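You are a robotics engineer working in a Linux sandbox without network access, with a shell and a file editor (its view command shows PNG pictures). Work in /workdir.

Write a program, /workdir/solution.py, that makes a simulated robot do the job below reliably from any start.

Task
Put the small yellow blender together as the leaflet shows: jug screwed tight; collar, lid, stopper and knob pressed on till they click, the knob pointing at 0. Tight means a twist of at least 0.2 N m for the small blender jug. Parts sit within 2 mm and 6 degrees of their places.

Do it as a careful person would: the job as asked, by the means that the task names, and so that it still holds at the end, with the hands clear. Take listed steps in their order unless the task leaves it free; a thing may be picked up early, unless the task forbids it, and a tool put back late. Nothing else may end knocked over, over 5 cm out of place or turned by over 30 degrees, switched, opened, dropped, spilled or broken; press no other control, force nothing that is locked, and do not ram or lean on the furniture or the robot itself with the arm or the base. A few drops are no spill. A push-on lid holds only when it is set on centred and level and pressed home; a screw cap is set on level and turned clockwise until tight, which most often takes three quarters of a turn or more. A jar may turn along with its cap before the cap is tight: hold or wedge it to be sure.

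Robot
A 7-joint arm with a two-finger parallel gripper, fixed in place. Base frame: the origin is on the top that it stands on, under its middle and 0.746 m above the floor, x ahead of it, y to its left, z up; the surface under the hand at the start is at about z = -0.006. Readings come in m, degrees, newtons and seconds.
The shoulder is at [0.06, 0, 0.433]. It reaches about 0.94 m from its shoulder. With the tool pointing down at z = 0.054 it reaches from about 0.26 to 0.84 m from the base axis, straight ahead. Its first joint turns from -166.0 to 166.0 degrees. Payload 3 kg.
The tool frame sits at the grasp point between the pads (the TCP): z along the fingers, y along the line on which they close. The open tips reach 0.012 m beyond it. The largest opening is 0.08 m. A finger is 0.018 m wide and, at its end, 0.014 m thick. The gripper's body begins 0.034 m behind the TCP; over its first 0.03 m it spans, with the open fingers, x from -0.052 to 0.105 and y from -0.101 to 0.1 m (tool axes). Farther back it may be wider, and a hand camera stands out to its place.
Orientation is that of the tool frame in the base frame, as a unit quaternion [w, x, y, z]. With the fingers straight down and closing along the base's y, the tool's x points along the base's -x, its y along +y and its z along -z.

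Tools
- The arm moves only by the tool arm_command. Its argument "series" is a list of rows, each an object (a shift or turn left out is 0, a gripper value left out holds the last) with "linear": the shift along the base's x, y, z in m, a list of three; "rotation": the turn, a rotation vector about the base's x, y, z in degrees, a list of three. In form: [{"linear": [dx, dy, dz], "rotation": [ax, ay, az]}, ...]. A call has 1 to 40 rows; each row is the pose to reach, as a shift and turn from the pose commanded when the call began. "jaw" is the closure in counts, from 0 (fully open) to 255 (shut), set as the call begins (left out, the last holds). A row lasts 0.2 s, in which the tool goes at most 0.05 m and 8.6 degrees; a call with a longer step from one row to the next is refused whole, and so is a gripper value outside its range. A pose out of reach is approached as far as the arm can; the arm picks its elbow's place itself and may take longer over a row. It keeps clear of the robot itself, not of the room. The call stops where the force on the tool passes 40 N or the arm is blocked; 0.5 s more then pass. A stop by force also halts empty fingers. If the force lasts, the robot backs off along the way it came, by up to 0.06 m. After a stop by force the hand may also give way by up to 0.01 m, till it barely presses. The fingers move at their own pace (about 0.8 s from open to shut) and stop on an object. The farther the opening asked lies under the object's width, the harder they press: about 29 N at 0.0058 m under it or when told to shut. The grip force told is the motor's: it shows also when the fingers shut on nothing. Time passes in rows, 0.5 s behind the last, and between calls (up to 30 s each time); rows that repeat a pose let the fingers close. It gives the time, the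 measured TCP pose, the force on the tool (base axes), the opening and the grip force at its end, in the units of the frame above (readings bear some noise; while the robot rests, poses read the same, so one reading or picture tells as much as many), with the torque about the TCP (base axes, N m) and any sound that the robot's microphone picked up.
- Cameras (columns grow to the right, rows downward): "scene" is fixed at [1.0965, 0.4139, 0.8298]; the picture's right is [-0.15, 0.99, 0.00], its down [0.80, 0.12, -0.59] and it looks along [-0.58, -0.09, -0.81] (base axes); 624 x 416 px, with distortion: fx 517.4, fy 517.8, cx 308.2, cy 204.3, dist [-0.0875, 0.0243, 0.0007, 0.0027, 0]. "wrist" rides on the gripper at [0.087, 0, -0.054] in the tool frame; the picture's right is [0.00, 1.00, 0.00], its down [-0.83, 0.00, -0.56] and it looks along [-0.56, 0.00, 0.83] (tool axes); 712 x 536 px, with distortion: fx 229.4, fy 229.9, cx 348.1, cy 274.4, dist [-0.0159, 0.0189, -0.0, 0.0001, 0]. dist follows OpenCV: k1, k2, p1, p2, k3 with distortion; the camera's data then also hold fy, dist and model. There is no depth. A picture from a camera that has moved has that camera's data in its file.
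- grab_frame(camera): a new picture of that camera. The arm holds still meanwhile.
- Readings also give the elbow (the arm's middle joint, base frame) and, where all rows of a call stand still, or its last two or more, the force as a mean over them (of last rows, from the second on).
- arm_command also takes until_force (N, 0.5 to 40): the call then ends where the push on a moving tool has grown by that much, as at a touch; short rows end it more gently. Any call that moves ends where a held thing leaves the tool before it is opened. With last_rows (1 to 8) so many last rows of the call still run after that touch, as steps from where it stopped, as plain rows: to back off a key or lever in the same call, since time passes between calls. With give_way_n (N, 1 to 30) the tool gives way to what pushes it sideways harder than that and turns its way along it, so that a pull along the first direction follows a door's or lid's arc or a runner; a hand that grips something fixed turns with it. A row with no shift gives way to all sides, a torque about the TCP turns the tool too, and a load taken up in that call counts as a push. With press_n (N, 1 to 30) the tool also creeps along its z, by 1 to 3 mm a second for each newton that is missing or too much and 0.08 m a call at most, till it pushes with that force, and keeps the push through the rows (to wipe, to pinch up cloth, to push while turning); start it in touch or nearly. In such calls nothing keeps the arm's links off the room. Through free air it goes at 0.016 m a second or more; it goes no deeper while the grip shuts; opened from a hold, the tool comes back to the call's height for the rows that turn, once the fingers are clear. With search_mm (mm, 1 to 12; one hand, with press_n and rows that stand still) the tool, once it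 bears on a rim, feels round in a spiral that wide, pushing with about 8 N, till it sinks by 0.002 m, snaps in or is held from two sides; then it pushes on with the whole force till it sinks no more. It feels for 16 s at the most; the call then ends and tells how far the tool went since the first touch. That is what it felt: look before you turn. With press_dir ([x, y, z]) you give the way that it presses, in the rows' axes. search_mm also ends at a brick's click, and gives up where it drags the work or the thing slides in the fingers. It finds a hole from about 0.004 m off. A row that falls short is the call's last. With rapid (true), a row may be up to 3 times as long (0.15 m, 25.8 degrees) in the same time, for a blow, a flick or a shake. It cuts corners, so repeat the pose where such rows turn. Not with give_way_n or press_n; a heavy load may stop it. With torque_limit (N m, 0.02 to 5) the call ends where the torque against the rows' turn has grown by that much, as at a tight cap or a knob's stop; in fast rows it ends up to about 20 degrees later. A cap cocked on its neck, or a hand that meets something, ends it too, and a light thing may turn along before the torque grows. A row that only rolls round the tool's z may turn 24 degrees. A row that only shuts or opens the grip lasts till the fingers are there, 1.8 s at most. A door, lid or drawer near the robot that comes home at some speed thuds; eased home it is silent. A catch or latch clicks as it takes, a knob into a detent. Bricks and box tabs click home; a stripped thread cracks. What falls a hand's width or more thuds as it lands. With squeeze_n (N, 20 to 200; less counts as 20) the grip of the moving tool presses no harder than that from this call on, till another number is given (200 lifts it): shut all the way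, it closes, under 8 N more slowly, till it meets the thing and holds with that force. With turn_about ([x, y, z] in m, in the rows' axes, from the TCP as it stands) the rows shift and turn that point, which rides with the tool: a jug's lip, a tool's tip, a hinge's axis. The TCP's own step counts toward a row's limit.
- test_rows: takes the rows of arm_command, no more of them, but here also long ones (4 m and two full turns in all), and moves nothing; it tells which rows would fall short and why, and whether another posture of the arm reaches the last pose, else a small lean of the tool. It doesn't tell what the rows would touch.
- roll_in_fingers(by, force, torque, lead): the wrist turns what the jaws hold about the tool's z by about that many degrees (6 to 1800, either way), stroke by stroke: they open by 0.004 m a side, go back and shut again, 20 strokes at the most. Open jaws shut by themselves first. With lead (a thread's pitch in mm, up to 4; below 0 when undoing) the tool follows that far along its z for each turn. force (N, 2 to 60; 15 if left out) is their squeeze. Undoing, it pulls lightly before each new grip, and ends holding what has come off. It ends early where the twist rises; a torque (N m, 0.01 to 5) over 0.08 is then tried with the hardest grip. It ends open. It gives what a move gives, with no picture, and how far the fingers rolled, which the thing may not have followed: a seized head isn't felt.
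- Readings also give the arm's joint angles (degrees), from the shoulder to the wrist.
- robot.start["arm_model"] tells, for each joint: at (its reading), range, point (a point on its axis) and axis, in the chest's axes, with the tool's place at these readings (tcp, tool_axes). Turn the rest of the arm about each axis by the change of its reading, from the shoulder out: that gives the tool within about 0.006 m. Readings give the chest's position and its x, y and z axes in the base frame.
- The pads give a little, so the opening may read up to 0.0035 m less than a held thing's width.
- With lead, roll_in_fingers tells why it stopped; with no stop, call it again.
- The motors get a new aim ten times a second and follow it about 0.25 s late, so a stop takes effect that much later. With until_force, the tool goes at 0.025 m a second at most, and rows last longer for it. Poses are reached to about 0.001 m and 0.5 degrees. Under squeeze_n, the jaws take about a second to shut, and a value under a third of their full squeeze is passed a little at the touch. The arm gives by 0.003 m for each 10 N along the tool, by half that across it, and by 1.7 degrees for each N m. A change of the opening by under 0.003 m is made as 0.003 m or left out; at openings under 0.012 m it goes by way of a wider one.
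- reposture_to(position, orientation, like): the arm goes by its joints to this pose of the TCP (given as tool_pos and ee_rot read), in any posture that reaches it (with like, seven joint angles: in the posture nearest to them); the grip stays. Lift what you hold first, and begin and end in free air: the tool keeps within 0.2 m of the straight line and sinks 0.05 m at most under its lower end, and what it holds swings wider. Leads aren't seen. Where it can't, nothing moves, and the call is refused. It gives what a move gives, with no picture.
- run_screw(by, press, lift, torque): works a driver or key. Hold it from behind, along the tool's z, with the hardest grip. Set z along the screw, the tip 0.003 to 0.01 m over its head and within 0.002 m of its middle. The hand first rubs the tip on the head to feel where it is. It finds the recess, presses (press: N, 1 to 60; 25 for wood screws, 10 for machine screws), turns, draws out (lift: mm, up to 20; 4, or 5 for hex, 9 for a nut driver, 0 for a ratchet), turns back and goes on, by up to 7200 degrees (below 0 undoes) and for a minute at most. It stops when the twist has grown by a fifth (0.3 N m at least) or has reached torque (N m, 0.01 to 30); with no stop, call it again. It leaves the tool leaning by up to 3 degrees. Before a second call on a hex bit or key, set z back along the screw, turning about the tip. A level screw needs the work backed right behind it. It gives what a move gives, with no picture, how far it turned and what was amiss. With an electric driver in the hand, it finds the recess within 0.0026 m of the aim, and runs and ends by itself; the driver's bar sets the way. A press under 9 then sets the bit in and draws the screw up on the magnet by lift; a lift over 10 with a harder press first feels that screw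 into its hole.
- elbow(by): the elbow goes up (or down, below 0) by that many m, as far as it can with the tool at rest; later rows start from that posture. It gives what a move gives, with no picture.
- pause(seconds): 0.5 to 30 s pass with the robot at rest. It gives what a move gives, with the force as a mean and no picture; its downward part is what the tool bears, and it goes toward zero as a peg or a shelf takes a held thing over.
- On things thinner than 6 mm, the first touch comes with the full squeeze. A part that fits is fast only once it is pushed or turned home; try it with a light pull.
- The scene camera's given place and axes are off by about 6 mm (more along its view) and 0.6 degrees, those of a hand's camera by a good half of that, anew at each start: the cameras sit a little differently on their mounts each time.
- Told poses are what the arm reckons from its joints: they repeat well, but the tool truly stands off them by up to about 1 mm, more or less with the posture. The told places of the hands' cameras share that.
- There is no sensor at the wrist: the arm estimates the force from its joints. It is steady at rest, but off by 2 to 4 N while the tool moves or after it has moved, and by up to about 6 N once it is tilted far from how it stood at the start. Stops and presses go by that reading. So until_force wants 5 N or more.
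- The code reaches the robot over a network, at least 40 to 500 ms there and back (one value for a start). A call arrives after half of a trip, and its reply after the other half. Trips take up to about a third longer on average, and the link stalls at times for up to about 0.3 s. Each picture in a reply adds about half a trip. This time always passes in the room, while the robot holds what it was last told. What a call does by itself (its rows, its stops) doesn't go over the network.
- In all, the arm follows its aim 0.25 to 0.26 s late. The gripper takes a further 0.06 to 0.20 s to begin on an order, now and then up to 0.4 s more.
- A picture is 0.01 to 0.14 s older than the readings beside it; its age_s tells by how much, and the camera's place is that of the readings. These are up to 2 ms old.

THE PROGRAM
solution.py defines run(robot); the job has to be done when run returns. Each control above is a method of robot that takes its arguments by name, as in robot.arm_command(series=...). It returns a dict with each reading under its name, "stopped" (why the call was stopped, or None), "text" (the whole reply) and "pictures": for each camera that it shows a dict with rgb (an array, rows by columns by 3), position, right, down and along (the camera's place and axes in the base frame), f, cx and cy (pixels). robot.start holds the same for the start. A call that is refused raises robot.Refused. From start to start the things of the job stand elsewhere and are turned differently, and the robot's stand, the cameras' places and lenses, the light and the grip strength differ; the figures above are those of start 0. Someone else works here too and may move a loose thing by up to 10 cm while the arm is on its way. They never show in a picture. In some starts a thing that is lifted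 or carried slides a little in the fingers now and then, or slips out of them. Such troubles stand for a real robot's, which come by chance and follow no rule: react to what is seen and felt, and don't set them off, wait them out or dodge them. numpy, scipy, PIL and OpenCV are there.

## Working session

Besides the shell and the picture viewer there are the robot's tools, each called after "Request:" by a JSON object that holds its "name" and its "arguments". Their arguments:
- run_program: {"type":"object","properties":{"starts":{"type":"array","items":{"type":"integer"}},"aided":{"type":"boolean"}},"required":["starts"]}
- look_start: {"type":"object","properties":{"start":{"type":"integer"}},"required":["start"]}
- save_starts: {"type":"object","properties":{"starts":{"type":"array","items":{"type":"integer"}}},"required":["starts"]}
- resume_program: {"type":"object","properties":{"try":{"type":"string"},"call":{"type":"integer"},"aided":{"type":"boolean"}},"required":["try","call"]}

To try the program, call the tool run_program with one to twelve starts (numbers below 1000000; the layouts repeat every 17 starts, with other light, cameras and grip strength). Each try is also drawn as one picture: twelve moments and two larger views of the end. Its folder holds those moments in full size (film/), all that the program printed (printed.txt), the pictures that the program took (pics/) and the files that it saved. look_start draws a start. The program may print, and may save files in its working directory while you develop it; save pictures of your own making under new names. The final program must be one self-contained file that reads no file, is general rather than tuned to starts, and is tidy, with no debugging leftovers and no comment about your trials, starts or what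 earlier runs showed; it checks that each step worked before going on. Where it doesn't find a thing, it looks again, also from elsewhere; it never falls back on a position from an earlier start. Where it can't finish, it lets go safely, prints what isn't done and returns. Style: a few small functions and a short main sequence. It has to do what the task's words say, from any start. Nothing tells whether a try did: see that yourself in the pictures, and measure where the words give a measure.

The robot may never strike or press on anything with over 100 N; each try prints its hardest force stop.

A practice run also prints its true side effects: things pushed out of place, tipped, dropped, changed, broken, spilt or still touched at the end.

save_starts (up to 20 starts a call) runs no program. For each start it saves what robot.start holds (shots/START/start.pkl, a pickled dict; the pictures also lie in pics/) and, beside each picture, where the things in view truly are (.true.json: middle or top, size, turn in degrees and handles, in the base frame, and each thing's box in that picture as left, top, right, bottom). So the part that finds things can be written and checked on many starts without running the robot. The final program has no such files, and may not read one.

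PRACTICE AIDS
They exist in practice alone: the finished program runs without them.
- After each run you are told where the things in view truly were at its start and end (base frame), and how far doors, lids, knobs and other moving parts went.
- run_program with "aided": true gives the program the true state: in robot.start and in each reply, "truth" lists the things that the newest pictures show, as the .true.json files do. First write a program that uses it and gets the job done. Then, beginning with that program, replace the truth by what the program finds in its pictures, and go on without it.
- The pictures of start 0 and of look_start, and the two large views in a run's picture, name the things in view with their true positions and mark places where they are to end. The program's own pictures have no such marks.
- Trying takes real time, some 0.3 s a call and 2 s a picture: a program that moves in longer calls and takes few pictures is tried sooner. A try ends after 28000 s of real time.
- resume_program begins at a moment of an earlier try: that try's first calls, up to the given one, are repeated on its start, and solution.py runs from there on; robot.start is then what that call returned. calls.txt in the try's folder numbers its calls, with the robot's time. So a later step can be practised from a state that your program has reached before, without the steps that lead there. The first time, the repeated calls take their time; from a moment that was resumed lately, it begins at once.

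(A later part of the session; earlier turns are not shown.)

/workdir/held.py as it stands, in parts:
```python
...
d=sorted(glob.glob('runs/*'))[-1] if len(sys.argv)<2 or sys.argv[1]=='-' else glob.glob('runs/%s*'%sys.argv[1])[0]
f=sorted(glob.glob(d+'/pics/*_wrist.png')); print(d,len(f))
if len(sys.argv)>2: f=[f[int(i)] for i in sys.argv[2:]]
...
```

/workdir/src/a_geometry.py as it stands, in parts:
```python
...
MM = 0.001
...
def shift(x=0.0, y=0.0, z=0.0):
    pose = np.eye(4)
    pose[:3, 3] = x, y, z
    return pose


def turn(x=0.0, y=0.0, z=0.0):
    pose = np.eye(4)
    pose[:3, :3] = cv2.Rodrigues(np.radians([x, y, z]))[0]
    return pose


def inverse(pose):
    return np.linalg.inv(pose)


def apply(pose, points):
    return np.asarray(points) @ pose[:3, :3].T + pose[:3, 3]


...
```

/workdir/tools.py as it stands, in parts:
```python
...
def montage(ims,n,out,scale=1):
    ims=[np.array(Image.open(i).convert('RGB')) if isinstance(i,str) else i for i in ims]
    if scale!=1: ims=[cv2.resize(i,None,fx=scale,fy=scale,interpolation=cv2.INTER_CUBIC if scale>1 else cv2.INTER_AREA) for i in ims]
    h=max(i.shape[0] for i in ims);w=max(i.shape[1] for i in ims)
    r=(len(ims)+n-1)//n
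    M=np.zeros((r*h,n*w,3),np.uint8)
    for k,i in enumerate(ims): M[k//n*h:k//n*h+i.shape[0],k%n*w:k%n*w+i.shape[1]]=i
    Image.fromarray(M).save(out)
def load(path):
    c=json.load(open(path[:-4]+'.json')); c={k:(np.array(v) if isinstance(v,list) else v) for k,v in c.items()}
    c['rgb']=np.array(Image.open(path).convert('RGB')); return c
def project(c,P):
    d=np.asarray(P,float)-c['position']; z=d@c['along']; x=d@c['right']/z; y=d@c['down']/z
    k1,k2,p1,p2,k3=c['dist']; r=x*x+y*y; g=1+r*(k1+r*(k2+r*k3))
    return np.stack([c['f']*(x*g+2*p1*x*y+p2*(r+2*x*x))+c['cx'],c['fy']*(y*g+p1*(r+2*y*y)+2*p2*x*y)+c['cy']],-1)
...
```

Request:
{"name": "run_program", "arguments": {"starts": [1,2,4,5,6,7,9,12], "aided": true}}

```text
start 1: the program ran to its end; ended at 81 s after 46 calls; force stops 0; side effects: mini jug is still touched; picture: runs/015_start1/film.png
truly, at the start (base frame, m): yellow motor base middle [0.457, 0.33, 0.049], turned 46.0 degrees; steel rotor middle [0.34, 0.095, 0.026], turned 46.0 degrees; rubber gasket middle [0.289, 0.215, 0.016], turned 46.0 degrees; screw collar middle [0.41, 0.167, 0.022], turned 58.0 degrees; small blender jug middle [0.557, 0.471, 0.065], turned 66.0 degrees; small jug lid middle [0.674, 0.566, 0.02], turned 46.0 degrees; white stopper middle [0.7, 0.442, 0.019], turned 46.0 degrees; speed knob middle [0.63, 0.371, 0.016], turned 96.0 degrees; small blender leaflet middle [0.227, 0.507, 0.13], turned 47.0 degrees; blue drying board middle [0.472, 0.316, 0.007], turned 46.0 degrees
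truly, at the end (base frame, m): yellow motor base middle [0.457, 0.33, 0.049], turned 46.0 degrees; steel rotor middle [0.34, 0.095, 0.026], turned 46.0 degrees; rubber gasket middle [0.289, 0.215, 0.016], turned 46.0 degrees; screw collar middle [0.41, 0.167, 0.022], turned 58.0 degrees; small blender jug middle [0.557, 0.471, 0.065], turned 66.0 degrees; small jug lid middle [0.674, 0.566, 0.02], turned 46.0 degrees; white stopper middle [0.7, 0.442, 0.019], turned 46.0 degrees; speed knob middle [0.63, 0.371, 0.016], turned 96.0 degrees; blue drying board middle [0.472, 0.316, 0.007], turned 46.0 degrees; small blender leaflet middle [0.227, 0.507, 0.13], turned 47.0 degrees

start 2: the program ran to its end; ended at 89 s after 46 calls; force stops 0; side effects: mini jug is still touched; picture: runs/015_start2/film.png
truly, at the start (base frame, m): yellow motor base middle [0.545, 0.206, 0.042], turned 31.0 degrees; steel rotor middle [0.373, 0.008, 0.02], turned 31.0 degrees; rubber gasket middle [0.354, 0.136, 0.009], turned 31.0 degrees; screw collar middle [0.458, 0.059, 0.016], turned 43.0 degrees; small blender jug middle [0.678, 0.317, 0.058], turned 51.0 degrees; small jug lid middle [0.815, 0.378, 0.014], turned 31.0 degrees; white stopper middle [0.809, 0.252, 0.012], turned 31.0 degrees; speed knob middle [0.723, 0.201, 0.009], turned 81.0 degrees; small blender leaflet middle [0.455, 0.517, 0.123], turned 44.0 degrees; blue drying board middle [0.556, 0.188, 0.0], turned 31.0 degrees
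truly, at the end (base frame, m): yellow motor base middle [0.545, 0.206, 0.042], turned 31.0 degrees; steel rotor middle [0.373, 0.008, 0.02], turned 31.0 degrees; rubber gasket middle [0.354, 0.136, 0.009], turned 31.0 degrees; screw collar middle [0.505, 0.037, 0.016], turned 42.0 degrees; small blender jug middle [0.678, 0.317, 0.058], turned 51.0 degrees; small jug lid middle [0.815, 0.378, 0.014], turned 31.0 degrees; white stopper middle [0.809, 0.252, 0.012], turned 31.0 degrees; speed knob middle [0.723, 0.201, 0.009], turned 81.0 degrees; blue drying board middle [0.556, 0.188, 0.0], turned 31.0 degrees; small blender leaflet middle [0.455, 0.517, 0.123], turned 44.0 degrees
  MOVED collar [0.458, 0.059, 0.016] [0.505, 0.037, 0.016] 43.0 42.0 0 t 56.9

start 4: the program ran to its end; ended at 97 s after 46 calls; force stops 0; side effects: mini jug is still touched; picture: runs/015_start4/film.png
truly, at the start (base frame, m): yellow motor base middle [0.46, 0.324, 0.045], turned 42.0 degrees; steel rotor middle [0.33, 0.095, 0.023], turned 42.0 degrees; rubber gasket middle [0.286, 0.218, 0.013], turned 42.0 degrees; screw collar middle [0.404, 0.163, 0.019], turned 54.0 degrees; small blender jug middle [0.567, 0.459, 0.061], turned 62.0 degrees; small jug lid middle [0.69, 0.547, 0.017], turned 42.0 degrees; white stopper middle [0.709, 0.422, 0.015], turned 42.0 degrees; speed knob middle [0.635, 0.354, 0.012], turned 92.0 degrees; small blender leaflet middle [0.178, 0.491, 0.126], turned 25.0 degrees
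truly, at the end (base frame, m): yellow motor base middle [0.46, 0.324, 0.045], turned 42.0 degrees; steel rotor middle [0.33, 0.095, 0.023], turned 42.0 degrees; rubber gasket middle [0.286, 0.218, 0.013], turned 42.0 degrees; screw collar middle [0.404, 0.163, 0.019], turned 54.0 degrees; small blender jug middle [0.568, 0.459, 0.061], turned 63.0 degrees; small jug lid middle [0.69, 0.547, 0.017], turned 42.0 degrees; white stopper middle [0.709, 0.422, 0.015], turned 42.0 degrees; speed knob middle [0.635, 0.354, 0.012], turned 92.0 degrees; blue drying board middle [0.474, 0.308, 0.003], turned 42.0 degrees

start 5: the program ran to its end; ended at 84 s after 46 calls; force stops 0; side effects: mini jug is still touched; picture: runs/015_start5/film.png
truly, at the start (base frame, m): yellow motor base middle [0.436, 0.35, 0.049], turned 46.0 degrees; steel rotor middle [0.32, 0.114, 0.026], turned 46.0 degrees; rubber gasket middle [0.269, 0.234, 0.016], turned 46.0 degrees; screw collar middle [0.39, 0.186, 0.022], turned 58.0 degrees; small blender jug middle [0.535, 0.492, 0.065], turned 66.0 degrees; small jug lid middle [0.651, 0.587, 0.02], turned 46.0 degrees; white stopper middle [0.678, 0.464, 0.019], turned 46.0 degrees; speed knob middle [0.609, 0.392, 0.016], turned 96.0 degrees
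truly, at the end (base frame, m): yellow motor base middle [0.436, 0.35, 0.049], turned 46.0 degrees; steel rotor middle [0.32, 0.114, 0.026], turned 46.0 degrees; rubber gasket middle [0.269, 0.234, 0.016], turned 46.0 degrees; screw collar middle [0.357, 0.275, 0.022], turned 59.0 degrees; small blender jug middle [0.535, 0.492, 0.065], turned 66.0 degrees; small jug lid middle [0.651, 0.587, 0.02], turned 46.0 degrees; white stopper middle [0.678, 0.464, 0.019], turned 46.0 degrees; speed knob middle [0.609, 0.392, 0.016], turned 96.0 degrees; blue drying board middle [0.451, 0.336, 0.007], turned 46.0 degrees; small blender leaflet middle [0.207, 0.547, 0.13], turned 59.0 degrees
  MOVED collar [0.39, 0.186, 0.022] [0.357, 0.275, 0.022] 58.0 59.0 0 t 53.7

start 6: the program ran to its end; ended at 78 s after 46 calls; force stops 0; side effects: mini jug is still touched; picture: runs/015_start6/film.png
truly, at the start (base frame, m): yellow motor base middle [0.53, 0.189, 0.045], turned 30.0 degrees; steel rotor middle [0.354, -0.007, 0.023], turned 30.0 degrees; rubber gasket middle [0.337, 0.122, 0.013], turned 30.0 degrees; screw collar middle [0.441, 0.043, 0.019], turned 42.0 degrees; small blender jug middle [0.664, 0.298, 0.061], turned 50.0 degrees; small jug lid middle [0.802, 0.357, 0.017], turned 30.0 degrees; white stopper middle [0.794, 0.232, 0.015], turned 30.0 degrees; speed knob middle [0.708, 0.181, 0.012], turned 80.0 degrees; blue drying board middle [0.54, 0.171, 0.003], turned 30.0 degrees; small blender leaflet middle [0.395, 0.418, 0.126], turned 26.0 degrees
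truly, at the end (base frame, m): yellow motor base middle [0.53, 0.189, 0.045], turned 30.0 degrees; steel rotor middle [0.354, -0.007, 0.023], turned 30.0 degrees; rubber gasket middle [0.337, 0.122, 0.013], turned 30.0 degrees; screw collar middle [0.441, 0.044, 0.019], turned 42.0 degrees; small blender jug middle [0.664, 0.298, 0.061], turned 49.0 degrees; small jug lid middle [0.802, 0.357, 0.017], turned 30.0 degrees; white stopper middle [0.849, 0.244, 0.015], turned 33.0 degrees; speed knob middle [0.708, 0.181, 0.012], turned 80.0 degrees; blue drying board middle [0.54, 0.171, 0.003], turned 30.0 degrees; small blender leaflet middle [0.395, 0.418, 0.126], turned 26.0 degrees
  MOVED stopper [0.794, 0.232, 0.015] [0.849, 0.244, 0.015] 30.0 33.0 0 t 71.5

start 7: the program ran to its end; ended at 81 s after 46 calls; force stops 0; side effects: mini jug is still touched; picture: runs/015_start7/film.png
truly, at the start (base frame, m): yellow motor base middle [0.44, -0.34, 0.045], turned -31.0 degrees; steel rotor middle [0.184, -0.283, 0.022], turned -31.0 degrees; rubber gasket middle [0.288, -0.205, 0.012], turned -31.0 degrees; screw collar middle [0.27, -0.334, 0.018], turned -19.0 degrees; small blender jug middle [0.601, -0.404, 0.061], turned -11.0 degrees; small jug lid middle [0.72, -0.496, 0.016], turned -31.0 degrees; white stopper middle [0.607, -0.55, 0.015], turned -31.0 degrees; speed knob middle [0.521, -0.499, 0.012], turned 19.0 degrees; small blender leaflet middle [0.557, -0.075, 0.126], turned -43.0 degrees; blue drying board middle [0.43, -0.358, 0.003], turned -31.0 degrees
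truly, at the end (base frame, m): yellow motor base middle [0.44, -0.34, 0.045], turned -31.0 degrees; steel rotor middle [0.184, -0.283, 0.022], turned -31.0 degrees; rubber gasket middle [0.288, -0.205, 0.012], turned -31.0 degrees; screw collar middle [0.329, -0.254, 0.018], turned -16.0 degrees; small blender jug middle [0.601, -0.405, 0.061], turned -10.0 degrees; small jug lid middle [0.72, -0.496, 0.016], turned -31.0 degrees; white stopper middle [0.607, -0.55, 0.015], turned -31.0 degrees; speed knob middle [0.521, -0.499, 0.012], turned 19.0 degrees; blue drying board middle [0.43, -0.358, 0.003], turned -31.0 degrees; small blender leaflet middle [0.557, -0.075, 0.126], turned -43.0 degrees
  MOVED collar [0.27, -0.334, 0.018] [0.329, -0.254, 0.018] -19.0 -16.0 0 t 52.0

start 9: the program ran to its end; ended at 97 s after 46 calls; force stops 0; side effects: mini jug is still touched; picture: runs/015_start9/film.png
truly, at the start (base frame, m): yellow motor base middle [0.416, 0.386, 0.05], turned 53.0 degrees; steel rotor middle [0.329, 0.138, 0.028], turned 53.0 degrees; rubber gasket middle [0.264, 0.251, 0.018], turned 53.0 degrees; screw collar middle [0.39, 0.218, 0.024], turned 65.0 degrees; small blender jug middle [0.499, 0.538, 0.066], turned 73.0 degrees; small jug lid middle [0.604, 0.646, 0.022], turned 53.0 degrees; white stopper middle [0.644, 0.527, 0.02], turned 53.0 degrees; speed knob middle [0.584, 0.447, 0.017], turned 103.0 degrees; small blender leaflet middle [0.215, 0.583, 0.132], turned 57.0 degrees
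truly, at the end (base frame, m): yellow motor base middle [0.416, 0.386, 0.05], turned 53.0 degrees; steel rotor middle [0.329, 0.138, 0.028], turned 53.0 degrees; rubber gasket middle [0.264, 0.251, 0.018], turned 53.0 degrees; screw collar middle [0.39, 0.218, 0.024], turned 65.0 degrees; small blender jug middle [0.498, 0.538, 0.066], turned 73.0 degrees; small jug lid middle [0.604, 0.646, 0.022], turned 53.0 degrees; white stopper middle [0.644, 0.527, 0.02], turned 53.0 degrees; speed knob middle [0.584, 0.447, 0.017], turned 103.0 degrees; blue drying board middle [0.433, 0.374, 0.008], turned 53.0 degrees; small blender leaflet middle [0.215, 0.583, 0.132], turned 57.0 degrees

start 12: the program ran to its end; ended at 84 s after 46 calls; force stops 0; side effects: mini jug is still touched; picture: runs/015_start12/film.png
truly, at the start (base frame, m): yellow motor base middle [0.42, 0.381, 0.044], turned 50.0 degrees; steel rotor middle [0.321, 0.137, 0.021], turned 50.0 degrees; rubber gasket middle [0.261, 0.253, 0.011], turned 50.0 degrees; screw collar middle [0.385, 0.214, 0.017], turned 62.0 degrees; small blender jug middle [0.509, 0.529, 0.06], turned 70.0 degrees; small jug lid middle [0.619, 0.631, 0.015], turned 50.0 degrees; white stopper middle [0.654, 0.51, 0.014], turned 50.0 degrees; speed knob middle [0.59, 0.434, 0.011], turned 100.0 degrees; blue drying board middle [0.436, 0.367, 0.002], turned 50.0 degrees
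truly, at the end (base frame, m): yellow motor base middle [0.42, 0.381, 0.044], turned 50.0 degrees; steel rotor middle [0.321, 0.137, 0.021], turned 50.0 degrees; rubber gasket middle [0.261, 0.253, 0.011], turned 50.0 degrees; screw collar middle [0.385, 0.214, 0.017], turned 62.0 degrees; small blender jug middle [0.509, 0.529, 0.06], turned 70.0 degrees; small jug lid middle [0.619, 0.631, 0.015], turned 50.0 degrees; white stopper middle [0.654, 0.51, 0.014], turned 50.0 degrees; speed knob middle [0.59, 0.434, 0.011], turned 100.0 degrees; blue drying board middle [0.436, 0.367, 0.002], turned 50.0 degrees; small blender leaflet middle [0.214, 0.594, 0.125], turned 54.0 degrees
```

```bash
cd /workdir; cat > src/c_vision.py <<'E'
# ---------------------------------------------------------------- outlines in pictures

def lathe(*profile):
    """Corner points of a convex round body, from pairs of radius and height in mm."""
    around = np.radians(np.arange(0, 360, 7.5))
    return MM * np.vstack([np.c_[r * np.cos(around), r * np.sin(around), 0 * around + h] for r, h in profile])


def block(xs, ys, zs):
    return MM * np.array([(x, y, z) for x in xs for y in ys for z in zs], float)


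def fingers(opening):
    gap = opening / MM / 2
    pad = block((-10, 10), (gap - 1, gap + 15), (-9, 12.5))
    shank = np.vstack([block((-10, 10), (gap + 4, gap + 16), [-7]), block((-12, 12), (gap, gap + 28), [-36])])
    return [body * [1, side, 1] for body in (pad, shank) for side in (-1, 1)]


@dataclass
class Shape:
    """Convex bodies that make one silhouette, and marks that show their own outlines."""
    bodies: list
    marks: list = ()


def twist(six):
    return shift(*six[:3]) @ turn(*six[3:])


def sample(image, pixels):
    grid = np.clip(pixels, -9, 9999).astype(np.float32)
    return cv2.remap(image, grid[..., 0], grid[..., 1], cv2.INTER_LINEAR)


class View:
    """One picture with its camera, and the bodies that hide parts of it."""

    def __init__(self, picture, mount=np.eye(4), hiding=(), lowest=np.inf):
        self.lens = picture
        self.told = shift(*picture["position"])
        self.told[:3, :3] = np.transpose([picture["right"], picture["down"], picture["along"]])
        self.frame = self.told @ mount
        self.hiding = list(hiding)
        self.rgb = cv2.GaussianBlur(picture["rgb"].astype(np.float32), (0, 0), 0.7)
        self.limit = [self.rgb.shape[1] - 5, min(self.rgb.shape[0] - 5, picture["cy"] + lowest * picture["f"])]
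        self.tones = self.rgb @ np.float32([[0.33, 0.33, 0.33], [-1, 0, 1], [-0.4, 0.8, -0.4]]).T
        self.grain = self.edge_directions()

    def edge_directions(self):
        """Per pixel the doubled angle of its edge as a vector, of length 1 for a clear edge."""
        gx, gy = (cv2.Sobel(self.tones, -1, *order, scale=0.125) for order in ((1, 0), (0, 1)))
        xx, yy, xy = (gx * gx).sum(2), (gy * gy).sum(2), (gx * gy).sum(2)
        power = xx + yy
        level = power + cv2.GaussianBlur(power, (0, 0), 3) + (1.0 + 0.015 * self.tones[..., 0]) ** 2
        return cv2.GaussianBlur(1.5 * np.dstack([xx - yy, 2 * xy]) / level[..., None], (0, 0), 0.8)

    def project(self, points):
        local = (points - self.frame[:3, 3]) @ self.frame[:3, :3]
        depth = np.maximum(local[..., 2], 0.005)
        x, y = np.clip(local[..., 0] / depth, -2, 2), np.clip(local[..., 1] / depth, -2, 2)
        k1, k2, p1, p2, k3 = self.lens.get("dist", np.zeros(5))
        rr = x * x + y * y
        gain = 1 + rr * (k1 + rr * (k2 + rr * k3))
        u = x * gain + 2 * p1 * x * y + p2 * (rr + 2 * x * x)
        v = y * gain + 2 * p2 * x * y + p1 * (rr + 2 * y * y)
        return np.stack([self.lens["f"] * u + self.lens["cx"],
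                         self.lens.get("fy", self.lens["f"]) * v + self.lens["cy"]], -1)

    def hull(self, points):
        """Indices, pixels and outward normals of the sides of a convex body's image."""
        pixels = self.project(points)
        order = cv2.convexHull(pixels.astype(np.float32), returnPoints=False).ravel()
        sides = pixels[np.roll(order, -1)] - pixels[order]
        normals = sides[:, ::-1] * [1, -1] / (np.linalg.norm(sides, axis=1, keepdims=True) + 1e-9)
        return order, pixels[order], normals

    def covers(self, body, pixels, margin):
        _, corners, normals = self.hull(body)
        return (pixels @ normals.T - (corners * normals).sum(1)).max(-1) < (margin if len(corners) > 2 else -1)

    def shows(self, pixels):
        shown = (pixels > 5).all(-1) & (pixels < self.limit).all(-1)
        for body in self.hiding:
            shown &= ~self.covers(body, pixels, 3)
        return shown

    def outline(self, shape, pose, spacing=3.0):
        """Points on the visible outline, in the part's frame, with their normals in the picture."""
        all_points, all_normals = [], []
        for i, body in enumerate([*shape.bodies, *shape.marks]):
            order, corners, normals = self.hull(apply(pose, body))
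            way = np.r_[0, np.cumsum(np.linalg.norm(np.roll(corners, -1, 0) - corners, axis=1))]
            count = int(np.clip(way[-1] / spacing, 16, 150))
            at = np.interp((np.arange(count) + 0.5) / count * way[-1], way, np.arange(len(way)))
            side, share = at.astype(int) % len(order), at[:, None] % 1
            points = body[order[side]] * (1 - share) + body[np.roll(order, -1)[side]] * share
            pixels = self.project(apply(pose, points))
            shown = self.shows(pixels)
            for other in shape.bodies if i < len(shape.bodies) else ():
                if other is not body:
                    shown &= ~self.covers(apply(pose, other), pixels, 0.5)
            all_points.append(points[shown])
            all_normals.append(normals[side][shown])
        return np.vstack(all_points), np.vstack(all_normals)

    def edges(self, pixels, normals, reach):
        """For each point, how far along its normal the best edge lies and how clear it is (0 to 1)."""
        steps = np.arange(-reach - 2.5, reach + 2.6, 0.25)
        lines = pixels[:, None] + steps[:, None] * normals[:, None]
        across = normals[:, None, ::-1] * [1, -1]
        tones = sum(sample(self.tones, lines + k * across) for k in (-1, 0, 1)) / 3
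        slope = 4 * np.linalg.norm(gaussian_filter1d(tones, 2, axis=1, order=1), axis=2)
        before, here, after = slope[:, 9:-11], slope[:, 10:-10], slope[:, 11:-9]
        sharp = here - 0.5 * (slope[:, :-20] + slope[:, 20:])
        peaks = np.maximum(sharp, 0) * (here > before) * (here >= after)
        best = np.arange(len(pixels)), (peaks * np.exp(-(steps[10:-10] / reach) ** 2)).argmax(1)
        fine = 0.125 * (before - after)[best] / np.minimum((before - 2 * here + after)[best], -1e-6)
        clear = peaks[best] ** 2 / (peaks[best] ** 2 + (1.0 + 0.012 * tones[..., 0].mean(1)) ** 2)
        return steps[10:-10][best[1]] + np.clip(fine, -0.2, 0.2), clear

    def support(self, shape, pose):
        """The share of the shape's outline that the picture bears out."""
        points, normals = self.outline(shape, pose)
        if len(points) < 10:
            return 0.0
        return self.edges(self.project(apply(pose, points)), normals, 1.25)[1].mean()

    def match(self, shape, poses):
        """Rough scores of poses that lie near to each other."""
        points, normals = self.outline(shape, poses[len(poses) // 2], 5.0)
        if len(points) < 10:
            return np.zeros(len(poses))
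        world = points @ poses[:, :3, :3].transpose(0, 2, 1) + poses[:, None, :3, 3]
        doubled = np.c_[normals[:, 0] ** 2 - normals[:, 1] ** 2, 2 * normals.prod(1)]
        return (sample(self.grain, self.project(world)) * doubled).sum(2).mean(1)


def edge_gaps(view, shape, pose, reach):
    """Finds the outline's edges and gives a function that tells how far another pose misses them."""
    points, normals = view.outline(shape, pose)
    if not len(points):
        return lambda other: np.zeros(0)
    pixels = view.project(apply(pose, points))
    offsets, clear = view.edges(pixels, normals, reach)
    return lambda other: clear * (((view.project(apply(other, points)) - pixels) * normals).sum(1) - offsets)


def solve(gaps, spread, scale):
    """The most likely parameters, each expected to lie within its spread."""
    def residuals(x):
        r = gaps(x * spread) / scale
        return np.r_[np.sign(r) * np.sqrt(np.log1p(r * r)), x]
    return least_squares(residuals, np.zeros(len(spread)), method="lm", xtol=1e-3, ftol=1e-4).x * spread


def refine(views, shape, pose, spread, pivot=None):
    """Moves the pose onto the pictures' edges, by shifts and turns about the pivot's axes."""
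    pivot = shift(*pose[:3, 3]) if pivot is None else pivot
    for reach in (3.0, 2.0, 1.25):
        finders, local = [edge_gaps(view, shape, pose, reach) for view in views], inverse(pivot) @ pose
        six = solve(lambda x: np.concatenate([gaps(pivot @ twist(x) @ local) for gaps in finders]), spread, reach / 3)
        pose = pivot @ twist(six) @ local
    return pose


def slid(pose, span, step):
    """The pose at the places of a level grid round it."""
    ticks = np.arange(-round(span / step), round(span / step) + 1) * step
    poses = np.tile(pose, (len(ticks) ** 2, 1, 1))
    poses[:, :2, 3] += np.stack(np.meshgrid(ticks, ticks), -1).reshape(-1, 2)
    return poses


def best_match(view, shape, poses):
    scores = view.match(shape, poses)
    return scores.max(), poses[scores.argmax()]


E
cat > data.py <<'E'
import glob,pickle,numpy as np,sys,time
from tools import load,montage,above,look_at
for f in sorted(glob.glob('src/[a-z]_*.py')): exec(compile(open(f).read(),f,'exec'))
np.set_printoptions(precision=2,suppress=True,linewidth=220)
MID=dict(base=(0,-.029,.0415),collar=(0,0,.015),rotor=(0,0,.018),gasket=(0,0,.0018),jug=(-.0195,0,.0575),lid=(0,0,.013),stopper=(0,0,.0115),knob=(0,0,.0085))
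def true_pose(t,n): return shift(*t['centre'])@turn(z=t['yaw'])@shift(*(-np.array(MID[n])))
def run_log(d):
    L=pickle.load(open(d+'/log.pkl','rb')); F=sorted(glob.glob(d+'/pics/*_wrist.png'))[1:]
    for l,f in zip(L,F): l['file']=f
    return L
def draw(v,shape,pose,size=110,zoom=3,gamma=.6):
    p,n=v.outline(shape,pose); u=v.project(apply(pose,p)); m=v.project(apply(pose,np.vstack([*shape.bodies,*shape.marks]))); m=(m.min(0)+m.max(0))/2
    M=np.array([[zoom,0,zoom*(size/2-m[0])],[0,zoom,zoom*(size/2-m[1])]]); im=cv2.warpAffine((255*(v.lens['rgb']/255.)**gamma).astype(np.uint8),M,(int(size*zoom),)*2,flags=cv2.INTER_CUBIC)
    if len(u):
        c=v.edges(u,n,1.25)[1]
        for q,w in zip(u@M[:,:2].T+M[:,2],c): cv2.circle(im,(int(q[0]*4),int(q[1]*4)),4,(0,255,0) if w>.5 else (255,0,255),-1,cv2.LINE_AA,2)
    return im
E
python3 -c "
from data import *
ims=[]
for d in sorted(glob.glob('runs/01[45]*')):
    L=run_log(d); ims+=[load(l['file'])['rgb'][:450] for l in L if l['tag'] in ('first',)]
montage(ims,3,'v/a.png',.7)"
```

```text
(no output)
```

View /workdir/v/a.png

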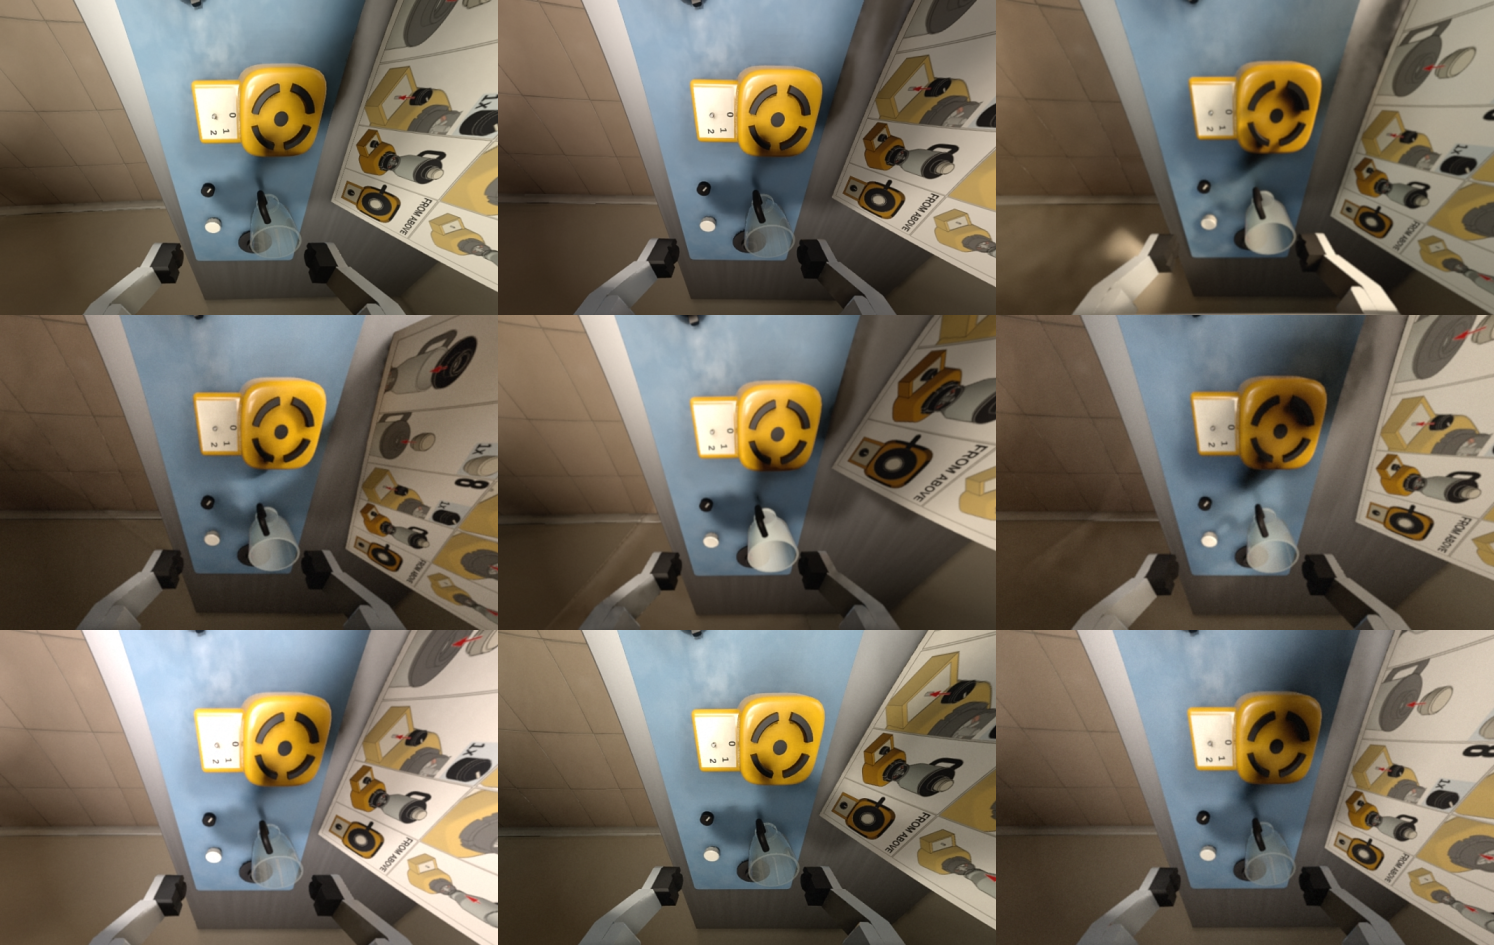

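```bash
cd /workdir && ls && cat src/a_geometry.py src/b_arm.py
```

```text
cal0.npy
collect.py
data.py
fit0.py
head0.py
held.py
lib0.py
pics
runs
shots
solution.py
src
start0
tools.py
v
"""Assembles the small yellow blender: collar, rotor, gasket, jug, lid, stopper, knob.

Poses are 4 x 4 matrices in the robot's base frame, lengths are in metres and angles
in degrees. A part's frame lies on its axis, at its foot.
"""
from dataclasses import dataclass

import cv2
import numpy as np
from scipy.ndimage import gaussian_filter1d
from scipy.optimize import least_squares
from scipy.spatial.transform import Rotation

MM = 0.001


class Retry(Exception):
    """A step did not work and can be begun anew."""


class GiveUp(Exception):
    """The job cannot go on."""


# ---------------------------------------------------------------- geometry

def shift(x=0.0, y=0.0, z=0.0):
    pose = np.eye(4)
    pose[:3, 3] = x, y, z
    return pose


def turn(x=0.0, y=0.0, z=0.0):
    pose = np.eye(4)
    pose[:3, :3] = cv2.Rodrigues(np.radians([x, y, z]))[0]
    return pose


def inverse(pose):
    return np.linalg.inv(pose)


def apply(pose, points):
    return np.asarray(points) @ pose[:3, :3].T + pose[:3, 3]


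def raised(pose, by):
    return shift(z=by) @ pose


def at_height(pose, z):
    return raised(pose, z - pose[2, 3])


def heading(pose):
    return np.degrees(np.arctan2(pose[1, 0] - pose[0, 1], pose[0, 0] + pose[1, 1]))


def tilt(pose):
    return np.degrees(np.arccos(np.clip(pose[2, 2], -1, 1)))


def apart(a, b):
    return np.linalg.norm(a[:3, 3] - b[:3, 3])


def turn_between(a, b):
    return Rotation.from_matrix(b[:3, :3] @ a[:3, :3].T).as_rotvec(degrees=True)


def wrap(angle, period=360.0):
    return (angle + period / 2) % period - period / 2


def hand(yaw, lean=0.0):
    """Fingers down, the camera looking toward yaw; a positive lean lowers the camera's side."""
    return turn(z=yaw) @ turn(y=180 - lean)


# ---------------------------------------------------------------- arm

SHOULDER = np.array([0.06, 0.0, 0.433])
ROLL_RANGE = (-112.0, 202.0)
WRIST_REACH = (0.26, 0.713)


def bearing(pose):
    return np.degrees(np.arctan2(pose[1, 3] - SHOULDER[1], pose[0, 3] - SHOULDER[0]))


def wrist_roll(tool):
    """The hand's yaw against the arm's plane, counted within the last joint's range."""
    middle = np.mean(ROLL_RANGE)
    return middle + wrap(heading(tool @ hand(0)) - bearing(tool) - middle)


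def in_reach(tool):
    shoulder = apply(inverse(tool @ shift(z=-0.207)), SHOULDER)
    stretch = np.hypot(np.hypot(*shoulder[:2]) - 0.088, shoulder[2])
    return WRIST_REACH[0] < stretch < WRIST_REACH[1] and ROLL_RANGE[0] < wrist_roll(tool) < ROLL_RANGE[1]


def between(a, b, step):
    """Poses on the straight way from a to b, turning the way round that the wrist allows."""
    yaws = np.array([wrist_roll(p) + bearing(p) for p in (a, b)])
    leans = np.array([turn_between(hand(0), turn(z=-yaw) @ p) for p, yaw in zip((a, b), yaws)])
    swing = abs(yaws[1] - yaws[0]) + np.linalg.norm(leans[1] - leans[0])
    count = int(max(apart(a, b) / step, swing / 8.0)) + 1
    shares = [np.array([1 - t, t]) for t in np.arange(1, count + 1) / count]
    return [shift(*(s @ [a[:3, 3], b[:3, 3]])) @ turn(z=s @ yaws) @ turn(*(s @ leans)) @ hand(0) for s in shares]


class Arm:
    """Moves the tool to absolute poses and keeps the latest readings and sounds."""

    def __init__(self, robot):
        self.robot = robot
        self.reading = robot.start
        self.aim = self.pose
        self.free_moves = 2
        self.sounds = ""

    @property
    def pose(self):
        pose = shift(*self.reading["tool_pos"])
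        pose[:3, :3] = Rotation.from_quat(np.roll(self.reading["ee_rot"], -1)).as_matrix()
        return pose

    @property
    def opening(self):
        return self.reading["opening"]

    def command(self, rows, **options):
        """Runs rows and returns why they were stopped, or an empty text."""
        self.reading = self.robot.arm_command(series=rows, **options)
        self.sounds += " " + str(self.reading.get("heard", ""))
        if self.reading["stopped"] or "press_n" in options:
            self.aim, self.free_moves = self.pose, 0
        return self.reading["stopped"] or ""

    def follow(self, poses, **options):
        rows = [{"linear": (p - self.aim)[:3, 3].tolist(), "rotation": turn_between(self.aim, p).tolist()}
                for p in poses]
        stopped = self.command(rows + rows[-1:], **options)
        if not stopped:
            far, self.aim = apart(self.aim, poses[-1]) > 0.01, poses[-1]
            if far:
                self.free_moves += 1
                self.trim_aim(1 / min(self.free_moves, 8))
        return stopped

    def trim_aim(self, share):
        """The commanded pose is not told, so it is averaged from where free moves end."""
        place = self.aim[:3, 3] + share * (self.pose - self.aim)[:3, 3]
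        self.aim = turn(*(share * turn_between(self.aim, self.pose))) @ self.aim
        self.aim[:3, 3] = place

    def travel(self, goals, step, **options):
        path = [p for a, b in zip([self.aim, *goals], goals) for p in between(a, b, step)]
        while path:
            beyond = [i for i, p in enumerate(path) if np.linalg.norm(turn_between(self.aim, p)) > 170]
            count = min(beyond + [39])
            stopped = self.follow(path[:count], **options)
            if stopped:
                return stopped
            path = path[count:]
        return ""

    def move(self, *goals, step=0.03):
        stopped = self.travel(goals, step)
        if stopped:
            raise Retry(stopped)

    def feel(self, goal, step=0.004, force=6.0):
        """Goes slowly toward the goal and tells whether it touched something on the way."""
        stopped = self.travel([goal], step, until_force=force)
        if "left the tool" in stopped:
            raise Retry(stopped)
        return bool(stopped)

    def press(self, force, rows=5, **options):
        self.command([{}] * rows, press_n=force, press_dir=[0, 0, -1], **options)

    def jaws(self, width):
        self.command([{}] * 2, jaw=int(np.clip(round(255 * (1 - width / 0.08)), 0, 255)))
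```

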